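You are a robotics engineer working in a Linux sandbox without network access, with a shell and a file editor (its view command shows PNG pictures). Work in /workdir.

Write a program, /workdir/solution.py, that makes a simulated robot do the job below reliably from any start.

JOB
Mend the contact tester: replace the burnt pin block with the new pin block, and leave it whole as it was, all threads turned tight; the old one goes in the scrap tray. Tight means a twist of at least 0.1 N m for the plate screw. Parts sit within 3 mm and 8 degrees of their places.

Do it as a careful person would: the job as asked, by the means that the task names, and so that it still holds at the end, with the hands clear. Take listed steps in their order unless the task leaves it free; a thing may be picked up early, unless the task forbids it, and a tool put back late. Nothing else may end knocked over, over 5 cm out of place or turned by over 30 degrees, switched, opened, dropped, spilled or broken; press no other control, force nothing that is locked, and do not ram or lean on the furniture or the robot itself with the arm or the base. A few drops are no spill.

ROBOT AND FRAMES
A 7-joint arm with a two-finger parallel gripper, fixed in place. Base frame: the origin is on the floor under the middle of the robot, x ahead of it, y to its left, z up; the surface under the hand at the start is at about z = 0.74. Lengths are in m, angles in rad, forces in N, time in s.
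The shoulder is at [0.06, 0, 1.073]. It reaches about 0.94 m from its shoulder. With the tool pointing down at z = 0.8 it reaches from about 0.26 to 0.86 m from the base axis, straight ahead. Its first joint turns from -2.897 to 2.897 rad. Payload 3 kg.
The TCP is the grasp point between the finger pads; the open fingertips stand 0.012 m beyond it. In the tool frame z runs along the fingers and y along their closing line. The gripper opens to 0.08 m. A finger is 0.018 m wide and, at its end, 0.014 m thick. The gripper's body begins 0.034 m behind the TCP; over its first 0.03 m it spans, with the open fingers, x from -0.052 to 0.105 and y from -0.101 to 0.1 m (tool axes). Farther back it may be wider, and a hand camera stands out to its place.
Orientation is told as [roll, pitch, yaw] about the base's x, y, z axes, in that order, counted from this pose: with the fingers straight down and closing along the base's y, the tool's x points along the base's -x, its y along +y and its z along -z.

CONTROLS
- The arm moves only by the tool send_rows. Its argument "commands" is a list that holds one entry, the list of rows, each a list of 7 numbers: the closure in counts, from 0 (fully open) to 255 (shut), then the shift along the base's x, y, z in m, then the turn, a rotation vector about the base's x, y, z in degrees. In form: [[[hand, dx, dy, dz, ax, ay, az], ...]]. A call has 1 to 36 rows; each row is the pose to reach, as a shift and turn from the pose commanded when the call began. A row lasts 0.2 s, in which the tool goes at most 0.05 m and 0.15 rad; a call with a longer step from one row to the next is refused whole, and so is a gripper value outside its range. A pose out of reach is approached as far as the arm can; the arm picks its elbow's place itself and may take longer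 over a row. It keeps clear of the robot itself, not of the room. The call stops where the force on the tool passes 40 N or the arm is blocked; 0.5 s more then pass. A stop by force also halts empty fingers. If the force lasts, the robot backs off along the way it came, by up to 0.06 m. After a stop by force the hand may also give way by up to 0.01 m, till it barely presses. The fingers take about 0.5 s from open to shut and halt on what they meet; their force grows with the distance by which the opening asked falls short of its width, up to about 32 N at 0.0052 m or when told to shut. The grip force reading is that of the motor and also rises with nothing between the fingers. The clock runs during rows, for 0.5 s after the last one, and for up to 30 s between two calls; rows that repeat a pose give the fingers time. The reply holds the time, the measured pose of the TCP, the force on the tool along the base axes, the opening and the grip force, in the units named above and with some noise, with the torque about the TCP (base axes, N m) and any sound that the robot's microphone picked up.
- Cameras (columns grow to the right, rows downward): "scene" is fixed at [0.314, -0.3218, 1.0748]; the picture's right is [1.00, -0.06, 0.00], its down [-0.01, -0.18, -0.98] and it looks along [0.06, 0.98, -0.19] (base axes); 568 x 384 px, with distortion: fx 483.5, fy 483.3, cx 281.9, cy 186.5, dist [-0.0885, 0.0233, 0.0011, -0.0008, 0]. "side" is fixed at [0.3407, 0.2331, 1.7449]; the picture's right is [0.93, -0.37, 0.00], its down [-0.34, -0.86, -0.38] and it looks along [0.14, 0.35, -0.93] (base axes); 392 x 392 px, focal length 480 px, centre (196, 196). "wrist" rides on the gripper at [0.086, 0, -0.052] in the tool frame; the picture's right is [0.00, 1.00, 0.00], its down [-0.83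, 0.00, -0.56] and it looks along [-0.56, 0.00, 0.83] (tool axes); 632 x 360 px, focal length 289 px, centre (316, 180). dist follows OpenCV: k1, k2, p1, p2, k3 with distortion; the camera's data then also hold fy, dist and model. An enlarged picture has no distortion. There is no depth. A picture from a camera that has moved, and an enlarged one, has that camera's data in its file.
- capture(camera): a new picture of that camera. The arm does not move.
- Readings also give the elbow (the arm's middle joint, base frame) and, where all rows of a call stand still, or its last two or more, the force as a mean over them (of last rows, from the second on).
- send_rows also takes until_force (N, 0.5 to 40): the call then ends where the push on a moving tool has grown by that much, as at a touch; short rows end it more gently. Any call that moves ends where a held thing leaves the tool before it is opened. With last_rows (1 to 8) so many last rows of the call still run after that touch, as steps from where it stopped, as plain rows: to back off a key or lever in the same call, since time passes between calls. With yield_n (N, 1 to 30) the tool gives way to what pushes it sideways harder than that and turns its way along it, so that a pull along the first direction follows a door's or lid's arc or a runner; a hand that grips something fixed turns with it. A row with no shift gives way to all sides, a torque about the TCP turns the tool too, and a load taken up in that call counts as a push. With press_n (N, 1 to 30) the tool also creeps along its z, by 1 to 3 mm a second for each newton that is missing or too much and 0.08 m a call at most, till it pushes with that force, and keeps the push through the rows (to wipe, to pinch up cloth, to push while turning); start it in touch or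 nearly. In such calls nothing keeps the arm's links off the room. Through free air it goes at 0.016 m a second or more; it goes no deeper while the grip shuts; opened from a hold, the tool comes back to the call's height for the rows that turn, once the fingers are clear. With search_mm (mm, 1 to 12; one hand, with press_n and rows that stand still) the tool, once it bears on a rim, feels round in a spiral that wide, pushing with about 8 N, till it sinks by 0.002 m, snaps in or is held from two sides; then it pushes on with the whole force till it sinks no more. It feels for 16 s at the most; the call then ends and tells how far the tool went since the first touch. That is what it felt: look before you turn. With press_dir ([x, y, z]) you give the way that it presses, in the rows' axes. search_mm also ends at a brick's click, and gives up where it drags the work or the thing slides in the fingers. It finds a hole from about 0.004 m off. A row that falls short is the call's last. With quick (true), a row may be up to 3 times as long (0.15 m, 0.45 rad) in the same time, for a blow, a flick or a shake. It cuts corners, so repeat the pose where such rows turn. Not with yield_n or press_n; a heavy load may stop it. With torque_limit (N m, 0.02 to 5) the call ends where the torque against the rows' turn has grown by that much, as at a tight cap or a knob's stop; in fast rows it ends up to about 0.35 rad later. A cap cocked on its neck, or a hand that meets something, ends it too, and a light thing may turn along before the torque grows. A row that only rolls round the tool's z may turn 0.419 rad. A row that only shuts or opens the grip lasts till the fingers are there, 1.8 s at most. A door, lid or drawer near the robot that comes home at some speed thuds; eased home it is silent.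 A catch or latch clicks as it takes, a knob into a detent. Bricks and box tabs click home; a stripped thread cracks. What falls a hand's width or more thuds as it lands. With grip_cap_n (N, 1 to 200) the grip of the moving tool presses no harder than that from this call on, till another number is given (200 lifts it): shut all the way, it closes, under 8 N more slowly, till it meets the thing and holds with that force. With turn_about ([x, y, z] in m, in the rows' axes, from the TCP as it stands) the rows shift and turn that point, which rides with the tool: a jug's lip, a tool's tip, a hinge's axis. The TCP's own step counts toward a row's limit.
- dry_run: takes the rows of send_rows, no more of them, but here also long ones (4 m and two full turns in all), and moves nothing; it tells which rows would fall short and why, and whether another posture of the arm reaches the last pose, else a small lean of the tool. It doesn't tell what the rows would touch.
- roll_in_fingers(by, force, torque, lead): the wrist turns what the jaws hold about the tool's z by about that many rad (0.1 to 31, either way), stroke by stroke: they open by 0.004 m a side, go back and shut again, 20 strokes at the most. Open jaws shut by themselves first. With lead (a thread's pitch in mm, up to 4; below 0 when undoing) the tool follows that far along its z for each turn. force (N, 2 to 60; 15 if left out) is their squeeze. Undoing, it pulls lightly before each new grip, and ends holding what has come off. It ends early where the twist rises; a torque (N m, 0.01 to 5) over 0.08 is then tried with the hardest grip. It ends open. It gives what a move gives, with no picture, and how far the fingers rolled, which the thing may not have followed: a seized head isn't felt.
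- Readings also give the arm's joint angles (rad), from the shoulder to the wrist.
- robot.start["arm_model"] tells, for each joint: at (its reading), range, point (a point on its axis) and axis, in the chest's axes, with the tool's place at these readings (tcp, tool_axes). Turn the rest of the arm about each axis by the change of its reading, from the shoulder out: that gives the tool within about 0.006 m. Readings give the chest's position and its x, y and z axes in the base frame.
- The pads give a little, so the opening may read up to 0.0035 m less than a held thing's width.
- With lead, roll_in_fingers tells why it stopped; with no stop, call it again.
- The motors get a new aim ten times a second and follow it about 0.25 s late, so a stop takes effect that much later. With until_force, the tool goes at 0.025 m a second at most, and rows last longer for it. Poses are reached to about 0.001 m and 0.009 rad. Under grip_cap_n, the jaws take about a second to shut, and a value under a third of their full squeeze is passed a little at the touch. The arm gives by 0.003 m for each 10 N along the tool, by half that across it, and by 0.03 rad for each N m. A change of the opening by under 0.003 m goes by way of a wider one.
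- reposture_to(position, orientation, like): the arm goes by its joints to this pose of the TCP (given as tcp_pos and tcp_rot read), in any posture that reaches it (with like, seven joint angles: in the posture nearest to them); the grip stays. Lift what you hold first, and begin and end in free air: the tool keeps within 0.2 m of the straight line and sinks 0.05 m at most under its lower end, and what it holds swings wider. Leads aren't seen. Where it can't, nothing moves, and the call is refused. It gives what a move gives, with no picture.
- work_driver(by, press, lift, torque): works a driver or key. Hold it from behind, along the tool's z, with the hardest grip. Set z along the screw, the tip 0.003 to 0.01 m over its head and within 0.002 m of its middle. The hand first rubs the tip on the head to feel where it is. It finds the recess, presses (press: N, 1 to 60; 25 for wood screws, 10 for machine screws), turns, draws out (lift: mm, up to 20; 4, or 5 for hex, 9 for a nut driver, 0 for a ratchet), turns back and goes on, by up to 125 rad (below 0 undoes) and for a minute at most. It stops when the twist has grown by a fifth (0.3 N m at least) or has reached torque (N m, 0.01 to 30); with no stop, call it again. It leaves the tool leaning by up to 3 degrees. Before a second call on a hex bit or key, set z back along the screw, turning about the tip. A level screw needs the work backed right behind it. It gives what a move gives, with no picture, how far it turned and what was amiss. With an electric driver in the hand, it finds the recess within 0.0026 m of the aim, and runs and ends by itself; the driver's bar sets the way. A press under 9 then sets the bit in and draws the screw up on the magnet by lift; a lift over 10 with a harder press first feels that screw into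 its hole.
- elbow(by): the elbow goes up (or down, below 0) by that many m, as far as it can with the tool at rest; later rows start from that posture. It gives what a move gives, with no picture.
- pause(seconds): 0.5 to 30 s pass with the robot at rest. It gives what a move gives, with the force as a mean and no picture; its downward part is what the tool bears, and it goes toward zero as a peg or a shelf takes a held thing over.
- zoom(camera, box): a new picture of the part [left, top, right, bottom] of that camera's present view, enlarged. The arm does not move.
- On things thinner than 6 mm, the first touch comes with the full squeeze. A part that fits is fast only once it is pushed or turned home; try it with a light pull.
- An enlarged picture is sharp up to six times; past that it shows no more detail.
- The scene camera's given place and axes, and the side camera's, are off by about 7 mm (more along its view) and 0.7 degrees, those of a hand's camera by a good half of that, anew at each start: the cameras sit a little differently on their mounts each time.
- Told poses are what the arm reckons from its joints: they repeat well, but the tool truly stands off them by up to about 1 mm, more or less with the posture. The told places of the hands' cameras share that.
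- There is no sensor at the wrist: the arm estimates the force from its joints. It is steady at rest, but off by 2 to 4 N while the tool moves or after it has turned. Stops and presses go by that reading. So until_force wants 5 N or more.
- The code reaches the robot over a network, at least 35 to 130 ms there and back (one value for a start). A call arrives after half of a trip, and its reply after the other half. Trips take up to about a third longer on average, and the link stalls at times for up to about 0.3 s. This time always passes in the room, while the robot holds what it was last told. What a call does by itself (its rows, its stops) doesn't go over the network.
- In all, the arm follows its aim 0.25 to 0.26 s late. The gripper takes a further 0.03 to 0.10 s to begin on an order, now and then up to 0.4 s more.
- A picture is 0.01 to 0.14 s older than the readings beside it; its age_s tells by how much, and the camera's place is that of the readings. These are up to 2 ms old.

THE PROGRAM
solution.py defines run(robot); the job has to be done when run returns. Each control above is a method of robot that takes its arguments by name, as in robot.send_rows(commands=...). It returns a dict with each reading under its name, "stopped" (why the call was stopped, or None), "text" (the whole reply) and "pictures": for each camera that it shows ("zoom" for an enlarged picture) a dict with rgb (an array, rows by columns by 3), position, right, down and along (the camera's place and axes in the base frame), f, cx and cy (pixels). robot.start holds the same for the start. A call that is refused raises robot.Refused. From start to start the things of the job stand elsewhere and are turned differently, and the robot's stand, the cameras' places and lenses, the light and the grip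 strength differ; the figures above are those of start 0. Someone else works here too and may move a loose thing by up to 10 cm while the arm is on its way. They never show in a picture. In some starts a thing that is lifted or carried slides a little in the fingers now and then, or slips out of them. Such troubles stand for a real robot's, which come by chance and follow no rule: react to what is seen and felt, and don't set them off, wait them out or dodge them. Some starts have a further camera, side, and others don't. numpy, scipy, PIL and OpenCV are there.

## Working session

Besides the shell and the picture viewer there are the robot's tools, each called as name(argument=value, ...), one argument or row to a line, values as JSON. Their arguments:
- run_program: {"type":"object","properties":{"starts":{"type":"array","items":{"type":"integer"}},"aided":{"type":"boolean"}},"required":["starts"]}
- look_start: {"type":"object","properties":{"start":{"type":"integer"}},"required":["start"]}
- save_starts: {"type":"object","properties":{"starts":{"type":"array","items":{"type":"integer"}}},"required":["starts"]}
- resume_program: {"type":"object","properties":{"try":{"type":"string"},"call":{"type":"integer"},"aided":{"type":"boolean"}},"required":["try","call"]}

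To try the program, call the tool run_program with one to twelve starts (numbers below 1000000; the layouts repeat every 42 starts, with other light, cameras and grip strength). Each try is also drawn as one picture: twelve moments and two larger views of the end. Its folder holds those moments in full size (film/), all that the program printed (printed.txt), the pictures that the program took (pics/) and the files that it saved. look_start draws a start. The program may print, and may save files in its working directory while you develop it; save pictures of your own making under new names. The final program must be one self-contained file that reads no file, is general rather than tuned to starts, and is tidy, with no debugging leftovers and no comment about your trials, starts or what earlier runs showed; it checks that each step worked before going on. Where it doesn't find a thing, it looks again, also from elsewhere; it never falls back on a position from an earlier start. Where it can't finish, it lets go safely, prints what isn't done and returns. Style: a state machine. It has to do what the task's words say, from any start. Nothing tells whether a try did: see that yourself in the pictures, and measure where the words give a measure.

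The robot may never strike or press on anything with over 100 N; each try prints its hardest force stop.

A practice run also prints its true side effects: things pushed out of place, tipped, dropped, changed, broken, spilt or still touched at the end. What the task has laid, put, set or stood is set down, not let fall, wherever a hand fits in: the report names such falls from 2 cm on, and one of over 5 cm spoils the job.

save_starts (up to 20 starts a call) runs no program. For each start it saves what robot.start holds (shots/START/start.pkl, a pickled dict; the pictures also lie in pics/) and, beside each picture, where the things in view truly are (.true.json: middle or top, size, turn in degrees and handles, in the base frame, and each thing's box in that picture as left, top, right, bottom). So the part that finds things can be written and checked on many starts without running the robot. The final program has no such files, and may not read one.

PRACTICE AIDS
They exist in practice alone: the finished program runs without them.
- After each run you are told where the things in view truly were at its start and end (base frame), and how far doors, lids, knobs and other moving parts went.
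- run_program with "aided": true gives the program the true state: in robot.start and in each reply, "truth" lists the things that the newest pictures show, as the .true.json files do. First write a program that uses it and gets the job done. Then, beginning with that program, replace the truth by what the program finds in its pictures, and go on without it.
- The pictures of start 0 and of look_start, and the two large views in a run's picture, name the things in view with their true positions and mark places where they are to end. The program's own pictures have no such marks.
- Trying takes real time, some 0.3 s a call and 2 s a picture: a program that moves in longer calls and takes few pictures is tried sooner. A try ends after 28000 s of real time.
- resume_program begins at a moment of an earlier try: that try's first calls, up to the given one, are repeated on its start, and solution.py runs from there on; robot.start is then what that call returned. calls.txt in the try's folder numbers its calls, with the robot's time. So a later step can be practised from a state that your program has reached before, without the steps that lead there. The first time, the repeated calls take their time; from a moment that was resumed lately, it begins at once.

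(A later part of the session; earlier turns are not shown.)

run_program(
  starts=[60,62,64,65,66,67,68,69,70,71,72,73],
)

```text
start 60: the program ran to its end; ended at 786 s after 368 calls; force stops 0; side effects: none; picture: runs/034_start60/film.png
truly, at the start (base frame, m): new pin block middle [0.564, 0.649, 0.758], turned -91.0 degrees; keeper plate middle [0.514, 0.578, 0.8], turned -45.0 degrees; brass spacer middle [0.463, 0.629, 0.811], turned -45.0 degrees; nest plate middle [0.514, 0.578, 0.831], turned -45.0 degrees; plate screw middle [0.463, 0.629, 0.822], turned -45.0 degrees; burnt pin block middle [0.531, 0.561, 0.798], turned -45.0 degrees; scrap tray top [0.613, 0.394, 0.744], turned -49.0 degrees
truly, at the end (base frame, m): new pin block middle [0.531, 0.561, 0.798], turned 135.0 degrees; keeper plate middle [0.514, 0.578, 0.8], turned -45.0 degrees; brass spacer middle [0.463, 0.629, 0.811], turned -45.0 degrees; nest plate middle [0.514, 0.578, 0.83], turned -45.0 degrees; plate screw middle [0.463, 0.629, 0.822], turned 4.0 degrees; plate screw middle [0.565, 0.527, 0.822], turned -79.0 degrees; burnt pin block middle [0.613, 0.394, 0.762], turned -139.0 degrees; scrap tray top [0.613, 0.394, 0.744], turned -49.0 degrees; electric cross screwdriver middle [0.707, 0.487, 0.899], turned -37.0 degrees; way bar (green end pushed in: it drives in; red: o middle [0.704, 0.482, 0.849], slid to 0.005 (shut -0.005, open 0.005); scrap tray middle [0.613, 0.394, 0.752], turned -49.0 degrees; electric cross screwdriver shaft middle [0.707, 0.484, 0.795], turned to 1539.7 degrees (shut 0.0, open 360.0); cross screwdriver middle [0.768, 0.423, 0.841], turned -45.0 degrees; screw stand middle [0.397, 0.737, 0.749], turned -45.0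 degrees
truly, parts that move: way bar (green end pushed in: it drives in; red: o slides from -5 (shut) to 5 (open) mm: 5 at the start, -5 to 5 on the way, 5 at the end; electric cross screwdriver shaft turns from 0 (shut) to 360 (open) degrees: 0 at the start, 0 to 7119.9 on the way, 1539.7 at the end
The contact tester is mended.
sim 786 real 928 cpu 43 pics 83

start 62: the program ran to its end; ended at 808 s after 376 calls; force stops 0; side effects: none; picture: runs/034_start62/film.png
truly, at the start (base frame, m): new pin block middle [0.413, 0.577, 0.758], turned -138.0 degrees; keeper plate middle [0.479, 0.613, 0.8], turned -45.0 degrees; brass spacer middle [0.428, 0.664, 0.811], turned -45.0 degrees; nest plate middle [0.479, 0.613, 0.831], turned -45.0 degrees; plate screw middle [0.428, 0.664, 0.822], turned -45.0 degrees; plate screw middle [0.53, 0.562, 0.822], turned -45.0 degrees; burnt pin block middle [0.495, 0.596, 0.798], turned -45.0 degrees; scrap tray top [0.578, 0.429, 0.744], turned -49.0 degrees; electric cross screwdriver middle [0.671, 0.519, 0.899], turned -45.0 degrees; way bar (green end pushed in: it drives in; red: o middle [0.667, 0.515, 0.848], slid to 0.005 (shut -0.005, open 0.005); scrap tray middle [0.578, 0.429, 0.752], turned -49.0 degrees; cross screwdriver middle [0.732, 0.458, 0.841], turned -45.0 degrees; electric cross screwdriver shaft middle [0.671, 0.519, 0.795], turned to 0.0 degrees (shut 0.0, open 360.0)
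truly, at the end (base frame, m): new pin block middle [0.495, 0.597, 0.798], turned -44.0 degrees; keeper plate middle [0.479, 0.613, 0.8], turned -45.0 degrees; brass spacer middle [0.428, 0.664, 0.811], turned -45.0 degrees; nest plate middle [0.479, 0.613, 0.83], turned -45.0 degrees; plate screw middle [0.428, 0.664, 0.822], turned -125.0 degrees; plate screw middle [0.53, 0.562, 0.822], turned 117.0 degrees; burnt pin block middle [0.576, 0.428, 0.762], turned -139.0 degrees; scrap tray top [0.578, 0.429, 0.744], turned -49.0 degrees; electric cross screwdriver middle [0.674, 0.519, 0.899], turned -37.0 degrees; way bar (green end pushed in: it drives in; red: o middle [0.67, 0.515, 0.849], slid to 0.005 (shut -0.005, open 0.005); scrap tray middle [0.578, 0.429, 0.752], turned -49.0 degrees; electric cross screwdriver shaft middle [0.672, 0.519, 0.795], turned to 2256.1 degrees (shut 0.0, open 360.0); cross screwdriver middle [0.732, 0.458, 0.841], turned -45.0 degrees; screw stand middle [0.362, 0.772, 0.749], turned -45.0 degrees
truly, parts that move: way bar (green end pushed in: it drives in; red: o slides from -5 (shut) to 5 (open) mm: 5 at the start, -5 to 5 on the way, 5 at the end; electric cross screwdriver shaft turns from 0 (shut) to 360 (open) degrees: 0 at the start, 0 to 7892.7 on the way, 2256.1 at the end
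The contact tester is mended.
sim 808 real 910 cpu 40 pics 83

start 64: the program ran to its end; ended at 742 s after 345 calls; force stops 2, the hardest at 40 N; side effects: none; picture: runs/034_start64/film.png
truly, at the start (base frame, m): new pin block middle [0.263, 0.768, 0.758], turned -32.0 degrees; keeper plate middle [0.479, 0.542, 0.8], turned -45.0 degrees; brass spacer middle [0.428, 0.593, 0.811], turned -45.0 degrees; nest plate middle [0.479, 0.542, 0.831], turned -45.0 degrees; plate screw middle [0.428, 0.593, 0.822], turned -45.0 degrees; plate screw middle [0.53, 0.491, 0.822], turned -45.0 degrees; burnt pin block middle [0.495, 0.526, 0.798], turned -45.0 degrees; scrap tray top [0.578, 0.359, 0.744], turned -49.0 degrees; electric cross screwdriver middle [0.671, 0.448, 0.899], turned -45.0 degrees; way bar (green end pushed in: it drives in; red: o middle [0.667, 0.445, 0.848], slid to 0.005 (shut -0.005, open 0.005); scrap tray middle [0.578, 0.359, 0.752], turned -49.0 degrees; electric cross screwdriver shaft middle [0.671, 0.448, 0.795], turned to 0.0 degrees (shut 0.0, open 360.0); cross screwdriver middle [0.732, 0.388, 0.841], turned -45.0 degrees; screw stand middle [0.362, 0.701, 0.749], turned -45.0 degrees
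truly, at the end (base frame, m): new pin block middle [0.495, 0.526, 0.798], turned -44.0 degrees; keeper plate middle [0.479, 0.542, 0.8], turned -45.0 degrees; brass spacer middle [0.428, 0.593, 0.811], turned -45.0 degrees; nest plate middle [0.478, 0.542, 0.83], turned -45.0 degrees; plate screw middle [0.428, 0.593, 0.822], turned -27.0 degrees; plate screw middle [0.53, 0.491, 0.822], turned 21.0 degrees; burnt pin block middle [0.578, 0.36, 0.762], turned -139.0 degrees; scrap tray top [0.578, 0.359, 0.744], turned -49.0 degrees; electric cross screwdriver middle [0.668, 0.448, 0.899], turned -43.0 degrees; way bar (green end pushed in: it drives in; red: o middle [0.666, 0.445, 0.848], slid to 0.005 (shut -0.005, open 0.005); scrap tray middle [0.578, 0.359, 0.752], turned -49.0 degrees; cross screwdriver middle [0.732, 0.388, 0.841], turned -45.0 degrees; screw stand middle [0.362, 0.701, 0.749], turned -45.0 degrees
truly, parts that move: way bar (green end pushed in: it drives in; red: o slides from -5 (shut) to 5 (open) mm: 5 at the start, -5 to 5 on the way, 5 at the end; electric cross screwdriver shaft turns from 0 (shut) to 360 (open) degrees: 0 at the start, 0 to 7899.4 on the way, 1242.7 at the end
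The contact tester is mended.
sim 742 real 906 cpu 38 pics 79

start 65: the program ran to its end; ended at 805 s after 369 calls; force stops 2, the hardest at 40 N; side effects: none; picture: runs/034_start65/film.png
truly, at the start (base frame, m): new pin block middle [0.271, 0.543, 0.758], turned -105.0 degrees; keeper plate middle [0.443, 0.578, 0.8], turned -45.0 degrees; brass spacer middle [0.392, 0.629, 0.811], turned -45.0 degrees; nest plate middle [0.443, 0.578, 0.831], turned -45.0 degrees; plate screw middle [0.392, 0.629, 0.822], turned -45.0 degrees; burnt pin block middle [0.46, 0.561, 0.798], turned -45.0 degrees; scrap tray top [0.359, 0.492, 0.744], turned 148.0 degrees; cross screwdriver middle [0.697, 0.423, 0.841], turned -45.0 degrees
truly, at the end (base frame, m): new pin block middle [0.46, 0.561, 0.798], turned -44.0 degrees; keeper plate middle [0.443, 0.578, 0.8], turned -45.0 degrees; brass spacer middle [0.393, 0.629, 0.811], turned -45.0 degrees; nest plate middle [0.443, 0.577, 0.83], turned -45.0 degrees; plate screw middle [0.392, 0.629, 0.822], turned 42.0 degrees; plate screw middle [0.494, 0.527, 0.822], turned 120.0 degrees; burnt pin block middle [0.359, 0.493, 0.762], turned -92.0 degrees; scrap tray top [0.359, 0.492, 0.744], turned 148.0 degrees; scrap tray middle [0.359, 0.492, 0.752], turned 148.0 degrees; electric cross screwdriver middle [0.635, 0.482, 0.899], turned -45.0 degrees; way bar (green end pushed in: it drives in; red: o middle [0.632, 0.479, 0.848], slid to 0.005 (shut -0.005, open 0.005); electric cross screwdriver shaft middle [0.636, 0.484, 0.795], turned to 367.4 degrees (shut 0.0, open 360.0); cross screwdriver middle [0.697, 0.423, 0.841], turned -45.0 degrees; screw stand middle [0.327, 0.737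, 0.749], turned -45.0 degrees
truly, parts that move: way bar (green end pushed in: it drives in; red: o slides from -5 (shut) to 5 (open) mm: 5 at the start, -5 to 5 on the way, 5 at the end; electric cross screwdriver shaft turns from 0 (shut) to 360 (open) degrees: 0 at the start, 0 to 8168.9 on the way, 367.4 at the end
The contact tester is mended.
sim 805 real 962 cpu 45 pics 85

start 66: the program ran to its end; ended at 961 s after 444 calls; force stops 0; side effects: none; picture: runs/034_start66/film.png
truly, at the start (base frame, m): new pin block middle [0.394, 0.549, 0.758], turned 83.0 degrees; keeper plate middle [0.549, 0.543, 0.8], turned -45.0 degrees; brass spacer middle [0.498, 0.593, 0.811], turned -45.0 degrees; nest plate middle [0.549, 0.543, 0.831], turned -45.0 degrees; plate screw middle [0.498, 0.593, 0.822], turned -45.0 degrees; plate screw middle [0.6, 0.492, 0.822], turned -45.0 degrees; burnt pin block middle [0.566, 0.526, 0.798], turned -45.0 degrees; scrap tray top [0.48, 0.465, 0.744], turned 124.0 degrees; scrap tray middle [0.48, 0.465, 0.752], turned 124.0 degrees; electric cross screwdriver middle [0.741, 0.448, 0.899], turned -45.0 degrees
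truly, at the end (base frame, m): new pin block middle [0.566, 0.526, 0.798], turned 135.0 degrees; keeper plate middle [0.549, 0.543, 0.8], turned -45.0 degrees; brass spacer middle [0.499, 0.593, 0.811], turned -45.0 degrees; nest plate middle [0.55, 0.542, 0.83], turned -45.0 degrees; plate screw middle [0.498, 0.593, 0.822], turned -125.0 degrees; plate screw middle [0.6, 0.492, 0.822], turned -129.0 degrees; burnt pin block middle [0.481, 0.466, 0.762], turned -115.0 degrees; scrap tray top [0.48, 0.465, 0.744], turned 124.0 degrees; scrap tray middle [0.48, 0.465, 0.752], turned 124.0 degrees; electric cross screwdriver middle [0.74, 0.449, 0.899], turned -44.0 degrees; way bar (green end pushed in: it drives in; red: o middle [0.737, 0.446, 0.848], slid to 0.005 (shut -0.005, open 0.005); electric cross screwdriver shaft middle [0.741, 0.449, 0.795], turned to 4658.0 degrees (shut 0.0, open 360.0); cross screwdriver middle [0.803, 0.388, 0.841], turned -45.0 degrees; screw stand middle [0.432, 0.702, 0.749], turned -45.0 degrees
truly, parts that move: way bar (green end pushed in: it drives in; red: o slides from -5 (shut) to 5 (open) mm: 5 at the start, -5 to 5 on the way, 5 at the end; electric cross screwdriver shaft turns from 0 (shut) to 360 (open) degrees: 0 at the start, 0 to 10793 on the way, 4658 at the end
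Trying to undo the plate screws: the screw did not come up.
Trying to put the burnt pin block in the scrap tray: the burnt pin block is no longer in the fingers.
The contact tester is mended.
sim 960 real 1161 cpu 58 pics 100

start 67: the program ran to its end; ended at 850 s after 387 calls; force stops 2, the hardest at 40 N; side effects: none; picture: runs/034_start67/film.png
truly, at the start (base frame, m): new pin block middle [0.352, 0.483, 0.758], turned 75.0 degrees; keeper plate middle [0.373, 0.578, 0.8], turned -45.0 degrees; brass spacer middle [0.322, 0.629, 0.811], turned -45.0 degrees; nest plate middle [0.373, 0.578, 0.831], turned -45.0 degrees; plate screw middle [0.322, 0.629, 0.822], turned -45.0 degrees; plate screw middle [0.424, 0.527, 0.822], turned -45.0 degrees; burnt pin block middle [0.389, 0.561, 0.798], turned -45.0 degrees; scrap tray top [0.48, 0.44, 0.744], turned -118.0 degrees; electric cross screwdriver middle [0.565, 0.483, 0.899], turned -45.0 degrees
truly, at the end (base frame, m): new pin block middle [0.389, 0.561, 0.798], turned 136.0 degrees; keeper plate middle [0.372, 0.578, 0.8], turned -45.0 degrees; brass spacer middle [0.322, 0.629, 0.811], turned -48.0 degrees; nest plate middle [0.373, 0.578, 0.83], turned -45.0 degrees; plate screw middle [0.322, 0.629, 0.822], turned 90.0 degrees; plate screw middle [0.424, 0.527, 0.822], turned -76.0 degrees; burnt pin block middle [0.481, 0.44, 0.762], turned -179.0 degrees; scrap tray top [0.48, 0.44, 0.744], turned -118.0 degrees; electric cross screwdriver middle [0.562, 0.484, 0.899], turned -43.0 degrees; way bar (green end pushed in: it drives in; red: o middle [0.56, 0.48, 0.848], slid to 0.005 (shut -0.005, open 0.005); scrap tray middle [0.48, 0.44, 0.752], turned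 -118.0 degrees; electric cross screwdriver shaft middle [0.565, 0.484, 0.795], turned to 1438.3 degrees (shut 0.0, open 360.0); cross screwdriver middle [0.626, 0.423, 0.841], turned -45.0 degrees; screw stand middle [0.256, 0.737, 0.749], turned -45.0 degrees
truly, parts that move: way bar (green end pushed in: it drives in; red: o slides from -5 (shut) to 5 (open) mm: 5 at the start, -5 to 5 on the way, 5 at the end; electric cross screwdriver shaft turns from 0 (shut) to 360 (open) degrees: 0 at the start, 0 to 8320.8 on the way, 1438.3 at the end
Trying to take off the nest plate, the spacers and the keeper plate: the keeper plate is no longer in the fingers.
Trying to fit the new pin block, the keeper plate, the spacers and the nest plate: the second spacer is no longer in the fingers.
The contact tester is mended.
sim 850 real 985 cpu 59 pics 94

start 68: the program ran to its end; ended at 871 s after 402 calls; force stops 0; side effects: none; picture: runs/034_start68/film.png
truly, at the start (base frame, m): new pin block middle [0.341, 0.697, 0.758], turned 117.0 degrees; keeper plate middle [0.514, 0.649, 0.8], turned -45.0 degrees; brass spacer middle [0.463, 0.7, 0.811], turned -45.0 degrees; nest plate middle [0.514, 0.649, 0.831], turned -45.0 degrees; plate screw middle [0.463, 0.7, 0.822], turned -45.0 degrees; burnt pin block middle [0.53, 0.632, 0.798], turned -45.0 degrees; scrap tray top [0.613, 0.465, 0.744], turned -49.0 degrees
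truly, at the end (base frame, m): new pin block middle [0.531, 0.632, 0.798], turned 135.0 degrees; keeper plate middle [0.514, 0.648, 0.8], turned -45.0 degrees; brass spacer middle [0.463, 0.7, 0.811], turned -45.0 degrees; nest plate middle [0.515, 0.648, 0.83], turned -45.0 degrees; plate screw middle [0.463, 0.7, 0.822], turned -119.0 degrees; plate screw middle [0.565, 0.598, 0.822], turned -133.0 degrees; burnt pin block middle [0.613, 0.466, 0.762], turned -139.0 degrees; scrap tray top [0.613, 0.465, 0.744], turned -49.0 degrees; electric cross screwdriver middle [0.709, 0.553, 0.899], turned -44.0 degrees; way bar (green end pushed in: it drives in; red: o middle [0.704, 0.551, 0.848], slid to 0.005 (shut -0.005, open 0.005); scrap tray middle [0.613, 0.465, 0.752], turned -49.0 degrees; electric cross screwdriver shaft middle [0.707, 0.555, 0.795], turned to 2233.5 degrees (shut 0.0, open 360.0); cross screwdriver middle [0.768, 0.494, 0.841], turned -45.0 degrees; screw stand middle [0.397, 0.808, 0.749], turned -45.0 degrees
truly, parts that move: way bar (green end pushed in: it drives in; red: o slides from -5 (shut) to 5 (open) mm: 5 at the start, -5 to 5 on the way, 5 at the end; electric cross screwdriver shaft turns from 0 (shut) to 360 (open) degrees: 0 at the start, -0.1 to 8800.8 on the way, 2233.5 at the end
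Trying to inspect the work: a plate screw is not to be seen.
The contact tester is mended.
sim 871 real 1034 cpu 47 pics 92

start 69: the program ran to its end; ended at 789 s after 360 calls; force stops 1, the hardest at 40 N; side effects: none; picture: runs/034_start69/film.png
truly, at the start (base frame, m): new pin block middle [0.236, 0.72, 0.758], turned 91.0 degrees; keeper plate middle [0.479, 0.542, 0.8], turned -45.0 degrees; brass spacer middle [0.428, 0.593, 0.811], turned -45.0 degrees; nest plate middle [0.479, 0.542, 0.831], turned -45.0 degrees; burnt pin block middle [0.495, 0.526, 0.798], turned -45.0 degrees; scrap tray top [0.578, 0.359, 0.744], turned -49.0 degrees
truly, at the end (base frame, m): new pin block middle [0.495, 0.526, 0.798], turned 135.0 degrees; keeper plate middle [0.478, 0.543, 0.8], turned -45.0 degrees; brass spacer middle [0.428, 0.594, 0.811], turned -45.0 degrees; nest plate middle [0.478, 0.543, 0.83], turned -45.0 degrees; plate screw middle [0.428, 0.593, 0.822], turned 90.0 degrees; plate screw middle [0.53, 0.491, 0.822], turned -163.0 degrees; burnt pin block middle [0.579, 0.359, 0.762], turned -138.0 degrees; scrap tray top [0.578, 0.359, 0.744], turned -49.0 degrees; electric cross screwdriver middle [0.671, 0.446, 0.899], turned -44.0 degrees; way bar (green end pushed in: it drives in; red: o middle [0.668, 0.443, 0.848], slid to 0.005 (shut -0.005, open 0.005); scrap tray middle [0.578, 0.359, 0.752], turned -49.0 degrees; cross screwdriver middle [0.732, 0.388, 0.841], turned -45.0 degrees; screw stand middle [0.362, 0.701, 0.749], turned -45.0 degrees
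truly, parts that move: way bar (green end pushed in: it drives in; red: o slides from -5 (shut) to 5 (open) mm: 5 at the start, -5 to 5 on the way, 5 at the end; electric cross screwdriver shaft turns from 0 (shut) to 360 (open) degrees: 0 at the start, 0 to 8246.8 on the way, 2621.7 at the end
The contact tester is mended.
sim 789 real 928 cpu 43 pics 83

start 70: the program ran to its end; ended at 776 s after 369 calls; force stops 0; side effects: none; picture: runs/034_start70/film.png
truly, at the start (base frame, m): new pin block middle [0.525, 0.005, 0.758], turned 178.0 degrees; keeper plate middle [0.722, -0.005, 0.8], turned -90.0 degrees; brass spacer middle [0.722, 0.067, 0.811], turned -90.0 degrees; nest plate middle [0.722, -0.005, 0.831], turned -90.0 degrees; plate screw middle [0.722, 0.067, 0.822], turned -90.0 degrees; plate screw middle [0.722, -0.077, 0.822], turned -90.0 degrees; burnt pin block middle [0.722, -0.028, 0.798], turned -90.0 degrees; scrap tray top [0.615, 0.012, 0.744], turned 103.0 degrees; scrap tray middle [0.615, 0.012, 0.752], turned 103.0 degrees; electric cross screwdriver middle [0.791, -0.207, 0.899], turned -90.0 degrees
truly, at the end (base frame, m): new pin block middle [0.722, -0.028, 0.798], turned -90.0 degrees; keeper plate middle [0.722, -0.005, 0.8], turned -90.0 degrees; brass spacer middle [0.722, 0.067, 0.811], turned -90.0 degrees; nest plate middle [0.722, -0.005, 0.83], turned -90.0 degrees; plate screw middle [0.722, 0.067, 0.822], turned -166.0 degrees; plate screw middle [0.722, -0.077, 0.822], turned -146.0 degrees; burnt pin block middle [0.617, 0.013, 0.762], turned -168.0 degrees; scrap tray top [0.615, 0.012, 0.744], turned 103.0 degrees; scrap tray middle [0.615, 0.012, 0.752], turned 103.0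 degrees; electric cross screwdriver middle [0.79, -0.209, 0.899], turned -98.0 degrees; way bar (green end pushed in: it drives in; red: o middle [0.786, -0.208, 0.848], slid to 0.005 (shut -0.005, open 0.005); electric cross screwdriver shaft middle [0.792, -0.208, 0.795], turned to 3144.1 degrees (shut 0.0, open 360.0); cross screwdriver middle [0.792, -0.294, 0.841], turned -90.0 degrees; screw stand middle [0.752, 0.19, 0.749], turned -90.0 degrees
truly, parts that move: way bar (green end pushed in: it drives in; red: o slides from -5 (shut) to 5 (open) mm: 5 at the start, -5 to 5 on the way, 5 at the end; electric cross screwdriver shaft turns from 0 (shut) to 360 (open) degrees: 0 at the start, 0 to 9156.4 on the way, 3144.1 at the end
The contact tester is mended.
sim 776 real 939 cpu 54 pics 92

start 71: the program ran to its end; ended at 803 s after 359 calls; force stops 4, the hardest at 40 N; side effects: none; picture: runs/034_start71/film.png
truly, at the start (base frame, m): new pin block middle [0.377, 0.559, 0.758], turned -128.0 degrees; keeper plate middle [0.514, 0.507, 0.8], turned -45.0 degrees; brass spacer middle [0.463, 0.558, 0.811], turned -45.0 degrees; nest plate middle [0.514, 0.507, 0.831], turned -45.0 degrees; plate screw middle [0.463, 0.558, 0.822], turned -45.0 degrees; burnt pin block middle [0.531, 0.49, 0.798], turned -45.0 degrees; scrap tray top [0.613, 0.323, 0.744], turned -49.0 degrees; screw stand middle [0.397, 0.666, 0.749], turned -45.0 degrees
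truly, at the end (base frame, m): new pin block middle [0.531, 0.491, 0.798], turned 135.0 degrees; keeper plate middle [0.515, 0.507, 0.8], turned -45.0 degrees; brass spacer middle [0.463, 0.558, 0.811], turned -46.0 degrees; nest plate middle [0.514, 0.507, 0.83], turned -45.0 degrees; plate screw middle [0.463, 0.558, 0.822], turned -104.0 degrees; plate screw middle [0.565, 0.456, 0.822], turned -141.0 degrees; burnt pin block middle [0.614, 0.324, 0.762], turned -140.0 degrees; scrap tray top [0.613, 0.323, 0.744], turned -49.0 degrees; electric cross screwdriver middle [0.704, 0.413, 0.899], turned -52.0 degrees; way bar (green end pushed in: it drives in; red: o middle [0.701, 0.41, 0.848], slid to 0.005 (shut -0.005, open 0.005); scrap tray middle [0.613, 0.323, 0.752], turned -49.0 degrees; electric cross screwdriver shaft middle [0.706, 0.413, 0.795], turned to 2159.8 degrees (shut 0.0, open 360.0); cross screwdriver middle [0.768, 0.352, 0.841], turned -45.0 degrees; screw stand middle [0.397, 0.666, 0.749], turned -45.0 degrees
truly, parts that move: way bar (green end pushed in: it drives in; red: o slides from -5 (shut) to 5 (open) mm: 5 at the start, -5 to 5 on the way, 5 at the end; electric cross screwdriver shaft turns from 0 (shut) to 360 (open) degrees: 0 at the start, 0 to 7997.9 on the way, 2159.8 at the end
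Trying to fit the new pin block, the keeper plate, the spacers and the nest plate: the new pin block is no longer in the fingers.
The contact tester is mended.
sim 803 real 933 cpu 48 pics 87

start 72: the program ran to its end; ended at 832 s after 376 calls; force stops 1, the hardest at 40 N; side effects: none; picture: runs/034_start72/film.png
truly, at the start (base frame, m): new pin block middle [0.428, 0.545, 0.758], turned 130.0 degrees; keeper plate middle [0.585, 0.507, 0.8], turned -45.0 degrees; brass spacer middle [0.534, 0.558, 0.811], turned -45.0 degrees; nest plate middle [0.585, 0.507, 0.831], turned -45.0 degrees; plate screw middle [0.534, 0.558, 0.822], turned -45.0 degrees; plate screw middle [0.636, 0.456, 0.822], turned -45.0 degrees; burnt pin block middle [0.601, 0.49, 0.798], turned -45.0 degrees; scrap tray top [0.684, 0.323, 0.744], turned -49.0 degrees; electric cross screwdriver middle [0.777, 0.413, 0.899], turned -45.0 degrees; way bar (green end pushed in: it drives in; red: o middle [0.773, 0.409, 0.848], slid to 0.005 (shut -0.005, open 0.005); scrap tray middle [0.684, 0.323, 0.752], turned -49.0 degrees; cross screwdriver middle [0.838, 0.352, 0.841], turned -45.0 degrees
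truly, at the end (base frame, m): new pin block middle [0.601, 0.49, 0.798], turned 136.0 degrees; keeper plate middle [0.585, 0.506, 0.8], turned -45.0 degrees; brass spacer middle [0.534, 0.558, 0.811], turned -46.0 degrees; nest plate middle [0.585, 0.507, 0.83], turned -45.0 degrees; plate screw middle [0.534, 0.558, 0.822], turned -58.0 degrees; plate screw middle [0.636, 0.456, 0.822], turned 7.0 degrees; burnt pin block middle [0.684, 0.323, 0.762], turned -139.0 degrees; scrap tray top [0.684, 0.323, 0.744], turned -49.0 degrees; electric cross screwdriver middle [0.777, 0.411, 0.899], turned -38.0 degrees; way bar (green end pushed in: it drives in; red: o middle [0.774, 0.408, 0.848], slid to 0.005 (shut -0.005, open 0.005); scrap tray middle [0.684, 0.323, 0.752], turned -49.0 degrees; electric cross screwdriver shaft middle [0.778, 0.413, 0.795], turned to 1045.7 degrees (shut 0.0, open 360.0); cross screwdriver middle [0.838, 0.352, 0.841], turned -45.0 degrees; screw stand middle [0.468, 0.666, 0.749], turned -45.0 degrees
truly, parts that move: way bar (green end pushed in: it drives in; red: o slides from -5 (shut) to 5 (open) mm: 5 at the start, -5 to 5 on the way, 5 at the end; electric cross screwdriver shaft turns from 0 (shut) to 360 (open) degrees: 0 at the start, 0 to 7543.7 on the way, 1045.7 at the end
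The contact tester is mended.
sim 831 real 1022 cpu 47 pics 84

start 73: the program ran to its end; ended at 793 s after 357 calls; force stops 2, the hardest at 40 N; side effects: none; picture: runs/034_start73/film.png
truly, at the start (base frame, m): new pin block middle [0.252, 0.56, 0.758], turned 64.0 degrees; keeper plate middle [0.514, 0.436, 0.8], turned -45.0 degrees; brass spacer middle [0.463, 0.487, 0.811], turned -45.0 degrees; nest plate middle [0.514, 0.436, 0.831], turned -45.0 degrees; plate screw middle [0.463, 0.487, 0.822], turned -45.0 degrees; plate screw middle [0.565, 0.385, 0.822], turned -45.0 degrees; burnt pin block middle [0.531, 0.42, 0.798], turned -45.0 degrees; scrap tray top [0.613, 0.252, 0.744], turned -49.0 degrees; electric cross screwdriver middle [0.706, 0.342, 0.899], turned -45.0 degrees; scrap tray middle [0.613, 0.252, 0.752], turned -49.0 degrees
truly, at the end (base frame, m): new pin block middle [0.53, 0.42, 0.798], turned 135.0 degrees; keeper plate middle [0.514, 0.436, 0.8], turned -45.0 degrees; brass spacer middle [0.463, 0.488, 0.811], turned -45.0 degrees; nest plate middle [0.514, 0.437, 0.83], turned -45.0 degrees; plate screw middle [0.463, 0.487, 0.822], turned 81.0 degrees; plate screw middle [0.565, 0.385, 0.822], turned 42.0 degrees; burnt pin block middle [0.614, 0.252, 0.762], turned -139.0 degrees; scrap tray top [0.613, 0.252, 0.744], turned -49.0 degrees; electric cross screwdriver middle [0.706, 0.341, 0.899], turned -52.0 degrees; way bar (green end pushed in: it drives in; red: o middle [0.702, 0.339, 0.848], slid to 0.005 (shut -0.005, open 0.005); scrap tray middle [0.613, 0.252, 0.752], turned -49.0 degrees; electric cross screwdriver shaft middle [0.707, 0.342, 0.795], turned to 1994.0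 degrees (shut 0.0, open 360.0); cross screwdriver middle [0.768, 0.282, 0.841], turned -45.0 degrees; screw stand middle [0.397, 0.595, 0.749], turned -45.0 degrees
truly, parts that move: way bar (green end pushed in: it drives in; red: o slides from -5 (shut) to 5 (open) mm: 5 at the start, -5 to 5 on the way, 5 at the end; electric cross screwdriver shaft turns from 0 (shut) to 360 (open) degrees: 0 at the start, 0 to 7672.2 on the way, 1994 at the end
The contact tester is mended.
sim 793 real 955 cpu 47 pics 85
```

View /workdir/runs/034_start67/film.png

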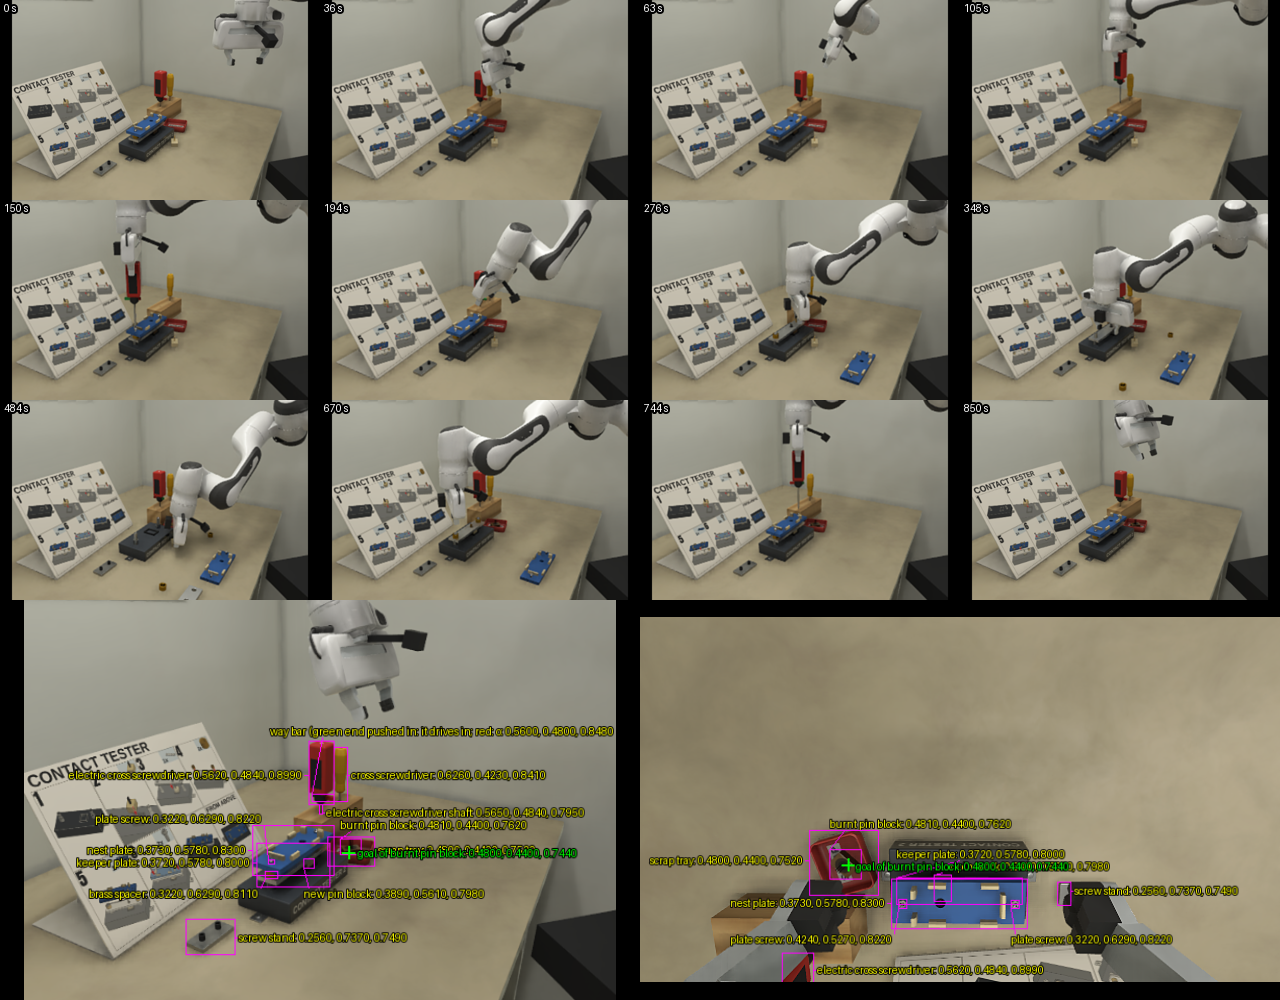

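```bash
cd /workdir; cat L M; for d in runs/034_*; do echo $d $(grep -oh -E "crack|thud|click|ratt[a-z]*|chatter[a-z]*" $d/log.txt | sort | uniq -c | tr '\n' ' '); done; grep -h -E "thud|crack" runs/034_*/log.txt | cut -c1-220; ./L 034_68 'SCREW_HEAD|SETBACK|screw head' | tail -22
```

```text
#!/bin/bash
# L 017_4 [pattern] : event lines of a run's log
grep -E '^ *[0-9.]+ [A-Z]' /workdir/runs/${1/_/_start}/log.txt | grep -v PIC | grep -E "${2:-.}" | sed -E 's/ +/ /g; s/np.float64//g; s/ cpu0.*//' | cut -c1-150
#!/bin/bash
# M 017_4 t0 t1 : all lines in a time range
awk -v a=$2 -v b=$3 '$1>=a && $1<=b' /workdir/runs/${1/_/_start}/log.txt | grep -E "${4:-.}" | sed -E 's/ +/ /g; s/np.float64//g; s/ cpu0.*//; s/stopped in row ([0-9]+): the force on the tool changed.*/TOUCH\1/; s/until_force/uf/' | cut -c1-150
runs/034_start60 3 click
runs/034_start62 4 click
runs/034_start64 2 click
runs/034_start65 2 click
runs/034_start66 2 click
runs/034_start67 3 click
runs/034_start68 2 click
runs/034_start69 2 click
runs/034_start70 2 click
runs/034_start71 2 click
runs/034_start72 2 click
runs/034_start73 3 click
 191.8 SCREW_HEAD [ 0.3 -0. 6. ]
 193.9 FIT 25 screw head 0.78 [-72. -0.5 93.9] y0.0 l[0. 0.]
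 193.9 SCREW_HEAD [0.1 0. 5.9]
 668.1 FIT 69 screw head 0.73 [71.5 0.2 94.3] y-0.1 l[0. 0.]
 668.1 SCREW_HEAD [-0.9 -0.1 6. ]
 670.3 FIT 70 screw head 0.78 [-72.9 0.4 94. ] y0.2 l[0. 0.]
 670.3 SCREW_HEAD [-1. -0. 6.]
 673.0 FIT 71 screw head 0.58 [71.6 -0.4 93.6] y0.0 l[0. 0.]
 673.0 SCREW_HEAD [-0.5 -0. 6.2]
 675.4 FIT 72 screw head 0.12 [-71.4 -0.3 93.9] y0.0 l[0. 0.]
 677.7 FIT 73 screw head 0.40 [-72. -0.4 94.3] y0.1 l[0. 0.]
 677.7 SCREW_HEAD [-0.5 -0.3 6.7]
 855.3 FIT 85 screw head 0.75 [72.1 -0.4 88.1] y-0.0 l[0. 0.]
 855.3 SCREW_HEAD [-0.5 -0. 0.2]
 857.4 FIT 86 screw head 0.08 [-70.8 -0.2 87.5] y-0.0 l[0. 0.]
 859.7 FIT 87 screw head 0.21 [-71.3 0.1 88.2] y0.1 l[0. 0.]
 859.7 SCREW_HEAD False
 859.7 SETBACK a plate screw is not to be seen
 862.0 FIT 88 screw head 0.81 [72.1 -0.5 87.9] y0.0 l[0. 0.]
 862.0 SCREW_HEAD [-0.4 -0. 0.3]
 864.4 FIT 89 screw head 0.38 [-71.6 -0.1 88.1] y-0.0 l[0. 0.]
 864.4 SCREW_HEAD [-0.5 -0. 0.1]
```

```bash
cd /workdir/dev; cat show.py lib.py ed.py; python show.py 034_68 86 -86 87 -87 89 -85
```

```text
from lib import *
# show.py run n n n ... [run n ...]; overlay = poses believed BEFORE the picture; negative n = no overlay
ims=[]
for a in sys.argv[1:]:
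    if '_' in a or '*' in a: run=a.replace('_','_start'); continue
    v,S=load(run,abs(int(a))); ims.append(paint(v,S.bodies() if int(a)>0 else [],S.bodies(),run+' '+a))
sheet(ims,min(3,len(ims)))
import pickle,glob,time,sys,os
def _src(upto): return ''.join(open(f).read() for f in sorted(glob.glob('/workdir/src/*.py')) if int(os.path.basename(f)[:2])<=upto)
open('/tmp/cat.py','w').write(_src(99)); exec(compile(_src(99),'/tmp/cat.py','exec'))
np.set_printoptions(precision=2,suppress=True,linewidth=200)
def sets():
    for f in sorted(glob.glob('/workdir/runs/01[45]_*/all.pkl')): yield f.split('/')[-2][9:],pickle.load(open(f,'rb'))
def mkview(d,mount=np.eye(4),tint=np.array([.05,.2])): return View(d['picture'],mount,tint,d['opening'])
def six(p): return np.r_[p[:3,3]/MM,rotvec(p)/DEG]
def paint(v,bodies,screens=(),label='',sc=1,mask=None):
    im=v.rgb[...,::-1].clip(0,255).astype(np.uint8).copy()
    if mask is not None: im[mask]=im[mask]//2+np.array([0,127,0],np.uint8)
    im=cv2.resize(im,None,fx=sc,fy=sc,interpolation=cv2.INTER_CUBIC)
    for sh,po in bodies:
        if po is None: continue
        for a in (v.outline(sh,po,[s for s in screens if s[1] is not po])[1]+.5)*sc-.5: cv2.circle(im,tuple(np.round(a*8).astype(int)),6,(255,0,255),-1,cv2.LINE_AA,3)
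    cv2.putText(im,label,(3,12),0,.4,(0,255,255));return im
def sheet(ims,n=3,out='a'):
    ims=list(ims)
    while len(ims)%n: ims.append(ims[0]*0)
    cv2.imwrite(f'/workdir/pics/{out}.png',np.vstack([np.hstack(ims[i:i+n]) for i in range(0,len(ims),n)]))
MO=np.eye(4);MO[:3]=np.c_[(0,1,0),(-.8269,0,-.5624),(-.5624,0,.8269),CAMERA_PLACE]
def old(run,name,mount=np.eye(4),opening=.08):
    d=pickle.load(open(glob.glob(f'/workdir/runs/{run}*/{name}.pkl')[0],'rb'))
    v=View(d,mount,np.array([.07,.2]),opening); v.T=flat(*d['c'][:2],TABLE,-45*DEG); v.name=name; v.truth=d['truth']; return v
def oldcal(run):
    vs=[old(run,f'cal{i}') for i in range(5)]+[old(run,'over0')]+([old(run,'t0')] if run=='004' else [])
    T=fit(vs,WHOLE_TESTER,vs[0].T,slack(5,5,.3,0,0,2),mount=slack(5,5,5,.6,.6,.6),reaches=(24,16,10,6,3,2,2))
    return inv(vs[0].told)@vs[0].pose,T
def misfit(vs,sh,P,scr=()):
    o=[]
    for v in vs:
        _,px,n=v.outline(sh,P,scr);a,f=v.edge_offsets(px,n,4);o.append(np.where(f,a,3))
    o=np.concatenate(o);return np.mean(o**2/(1+o**2))
def load(run,n):
    d=pickle.load(open(glob.glob(f'/workdir/runs/{run}/v{n:03d}.pkl')[0],'rb')); v=View(d['picture'],d['mount'],d['tint'],d['opening']); v.d=d; v.n=n
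    S=Scene()
    for t in S.things: t.pose=d['poses'].get(t.name)
    return v,S
def sub(p,*pairs):
    import glob
    p=glob.glob('/workdir/src/'+p+'*')[0]; s=open(p).read()
    for a,b in pairs:
        assert s.count(a)==1,(p,a,s.count(a)); s=s.replace(a,b)
    open(p,'w').write(s)
def cut(p,a,b,new):
    import glob
    p=glob.glob('/workdir/src/'+p+'*')[0]; s=open(p).read()
    assert s.count(a)==1,(a,s.count(a)); i=s.index(a); j=s.index(b,i+1) if b else len(s)
    open(p,'w').write(s[:i]+new+s[j:])
```

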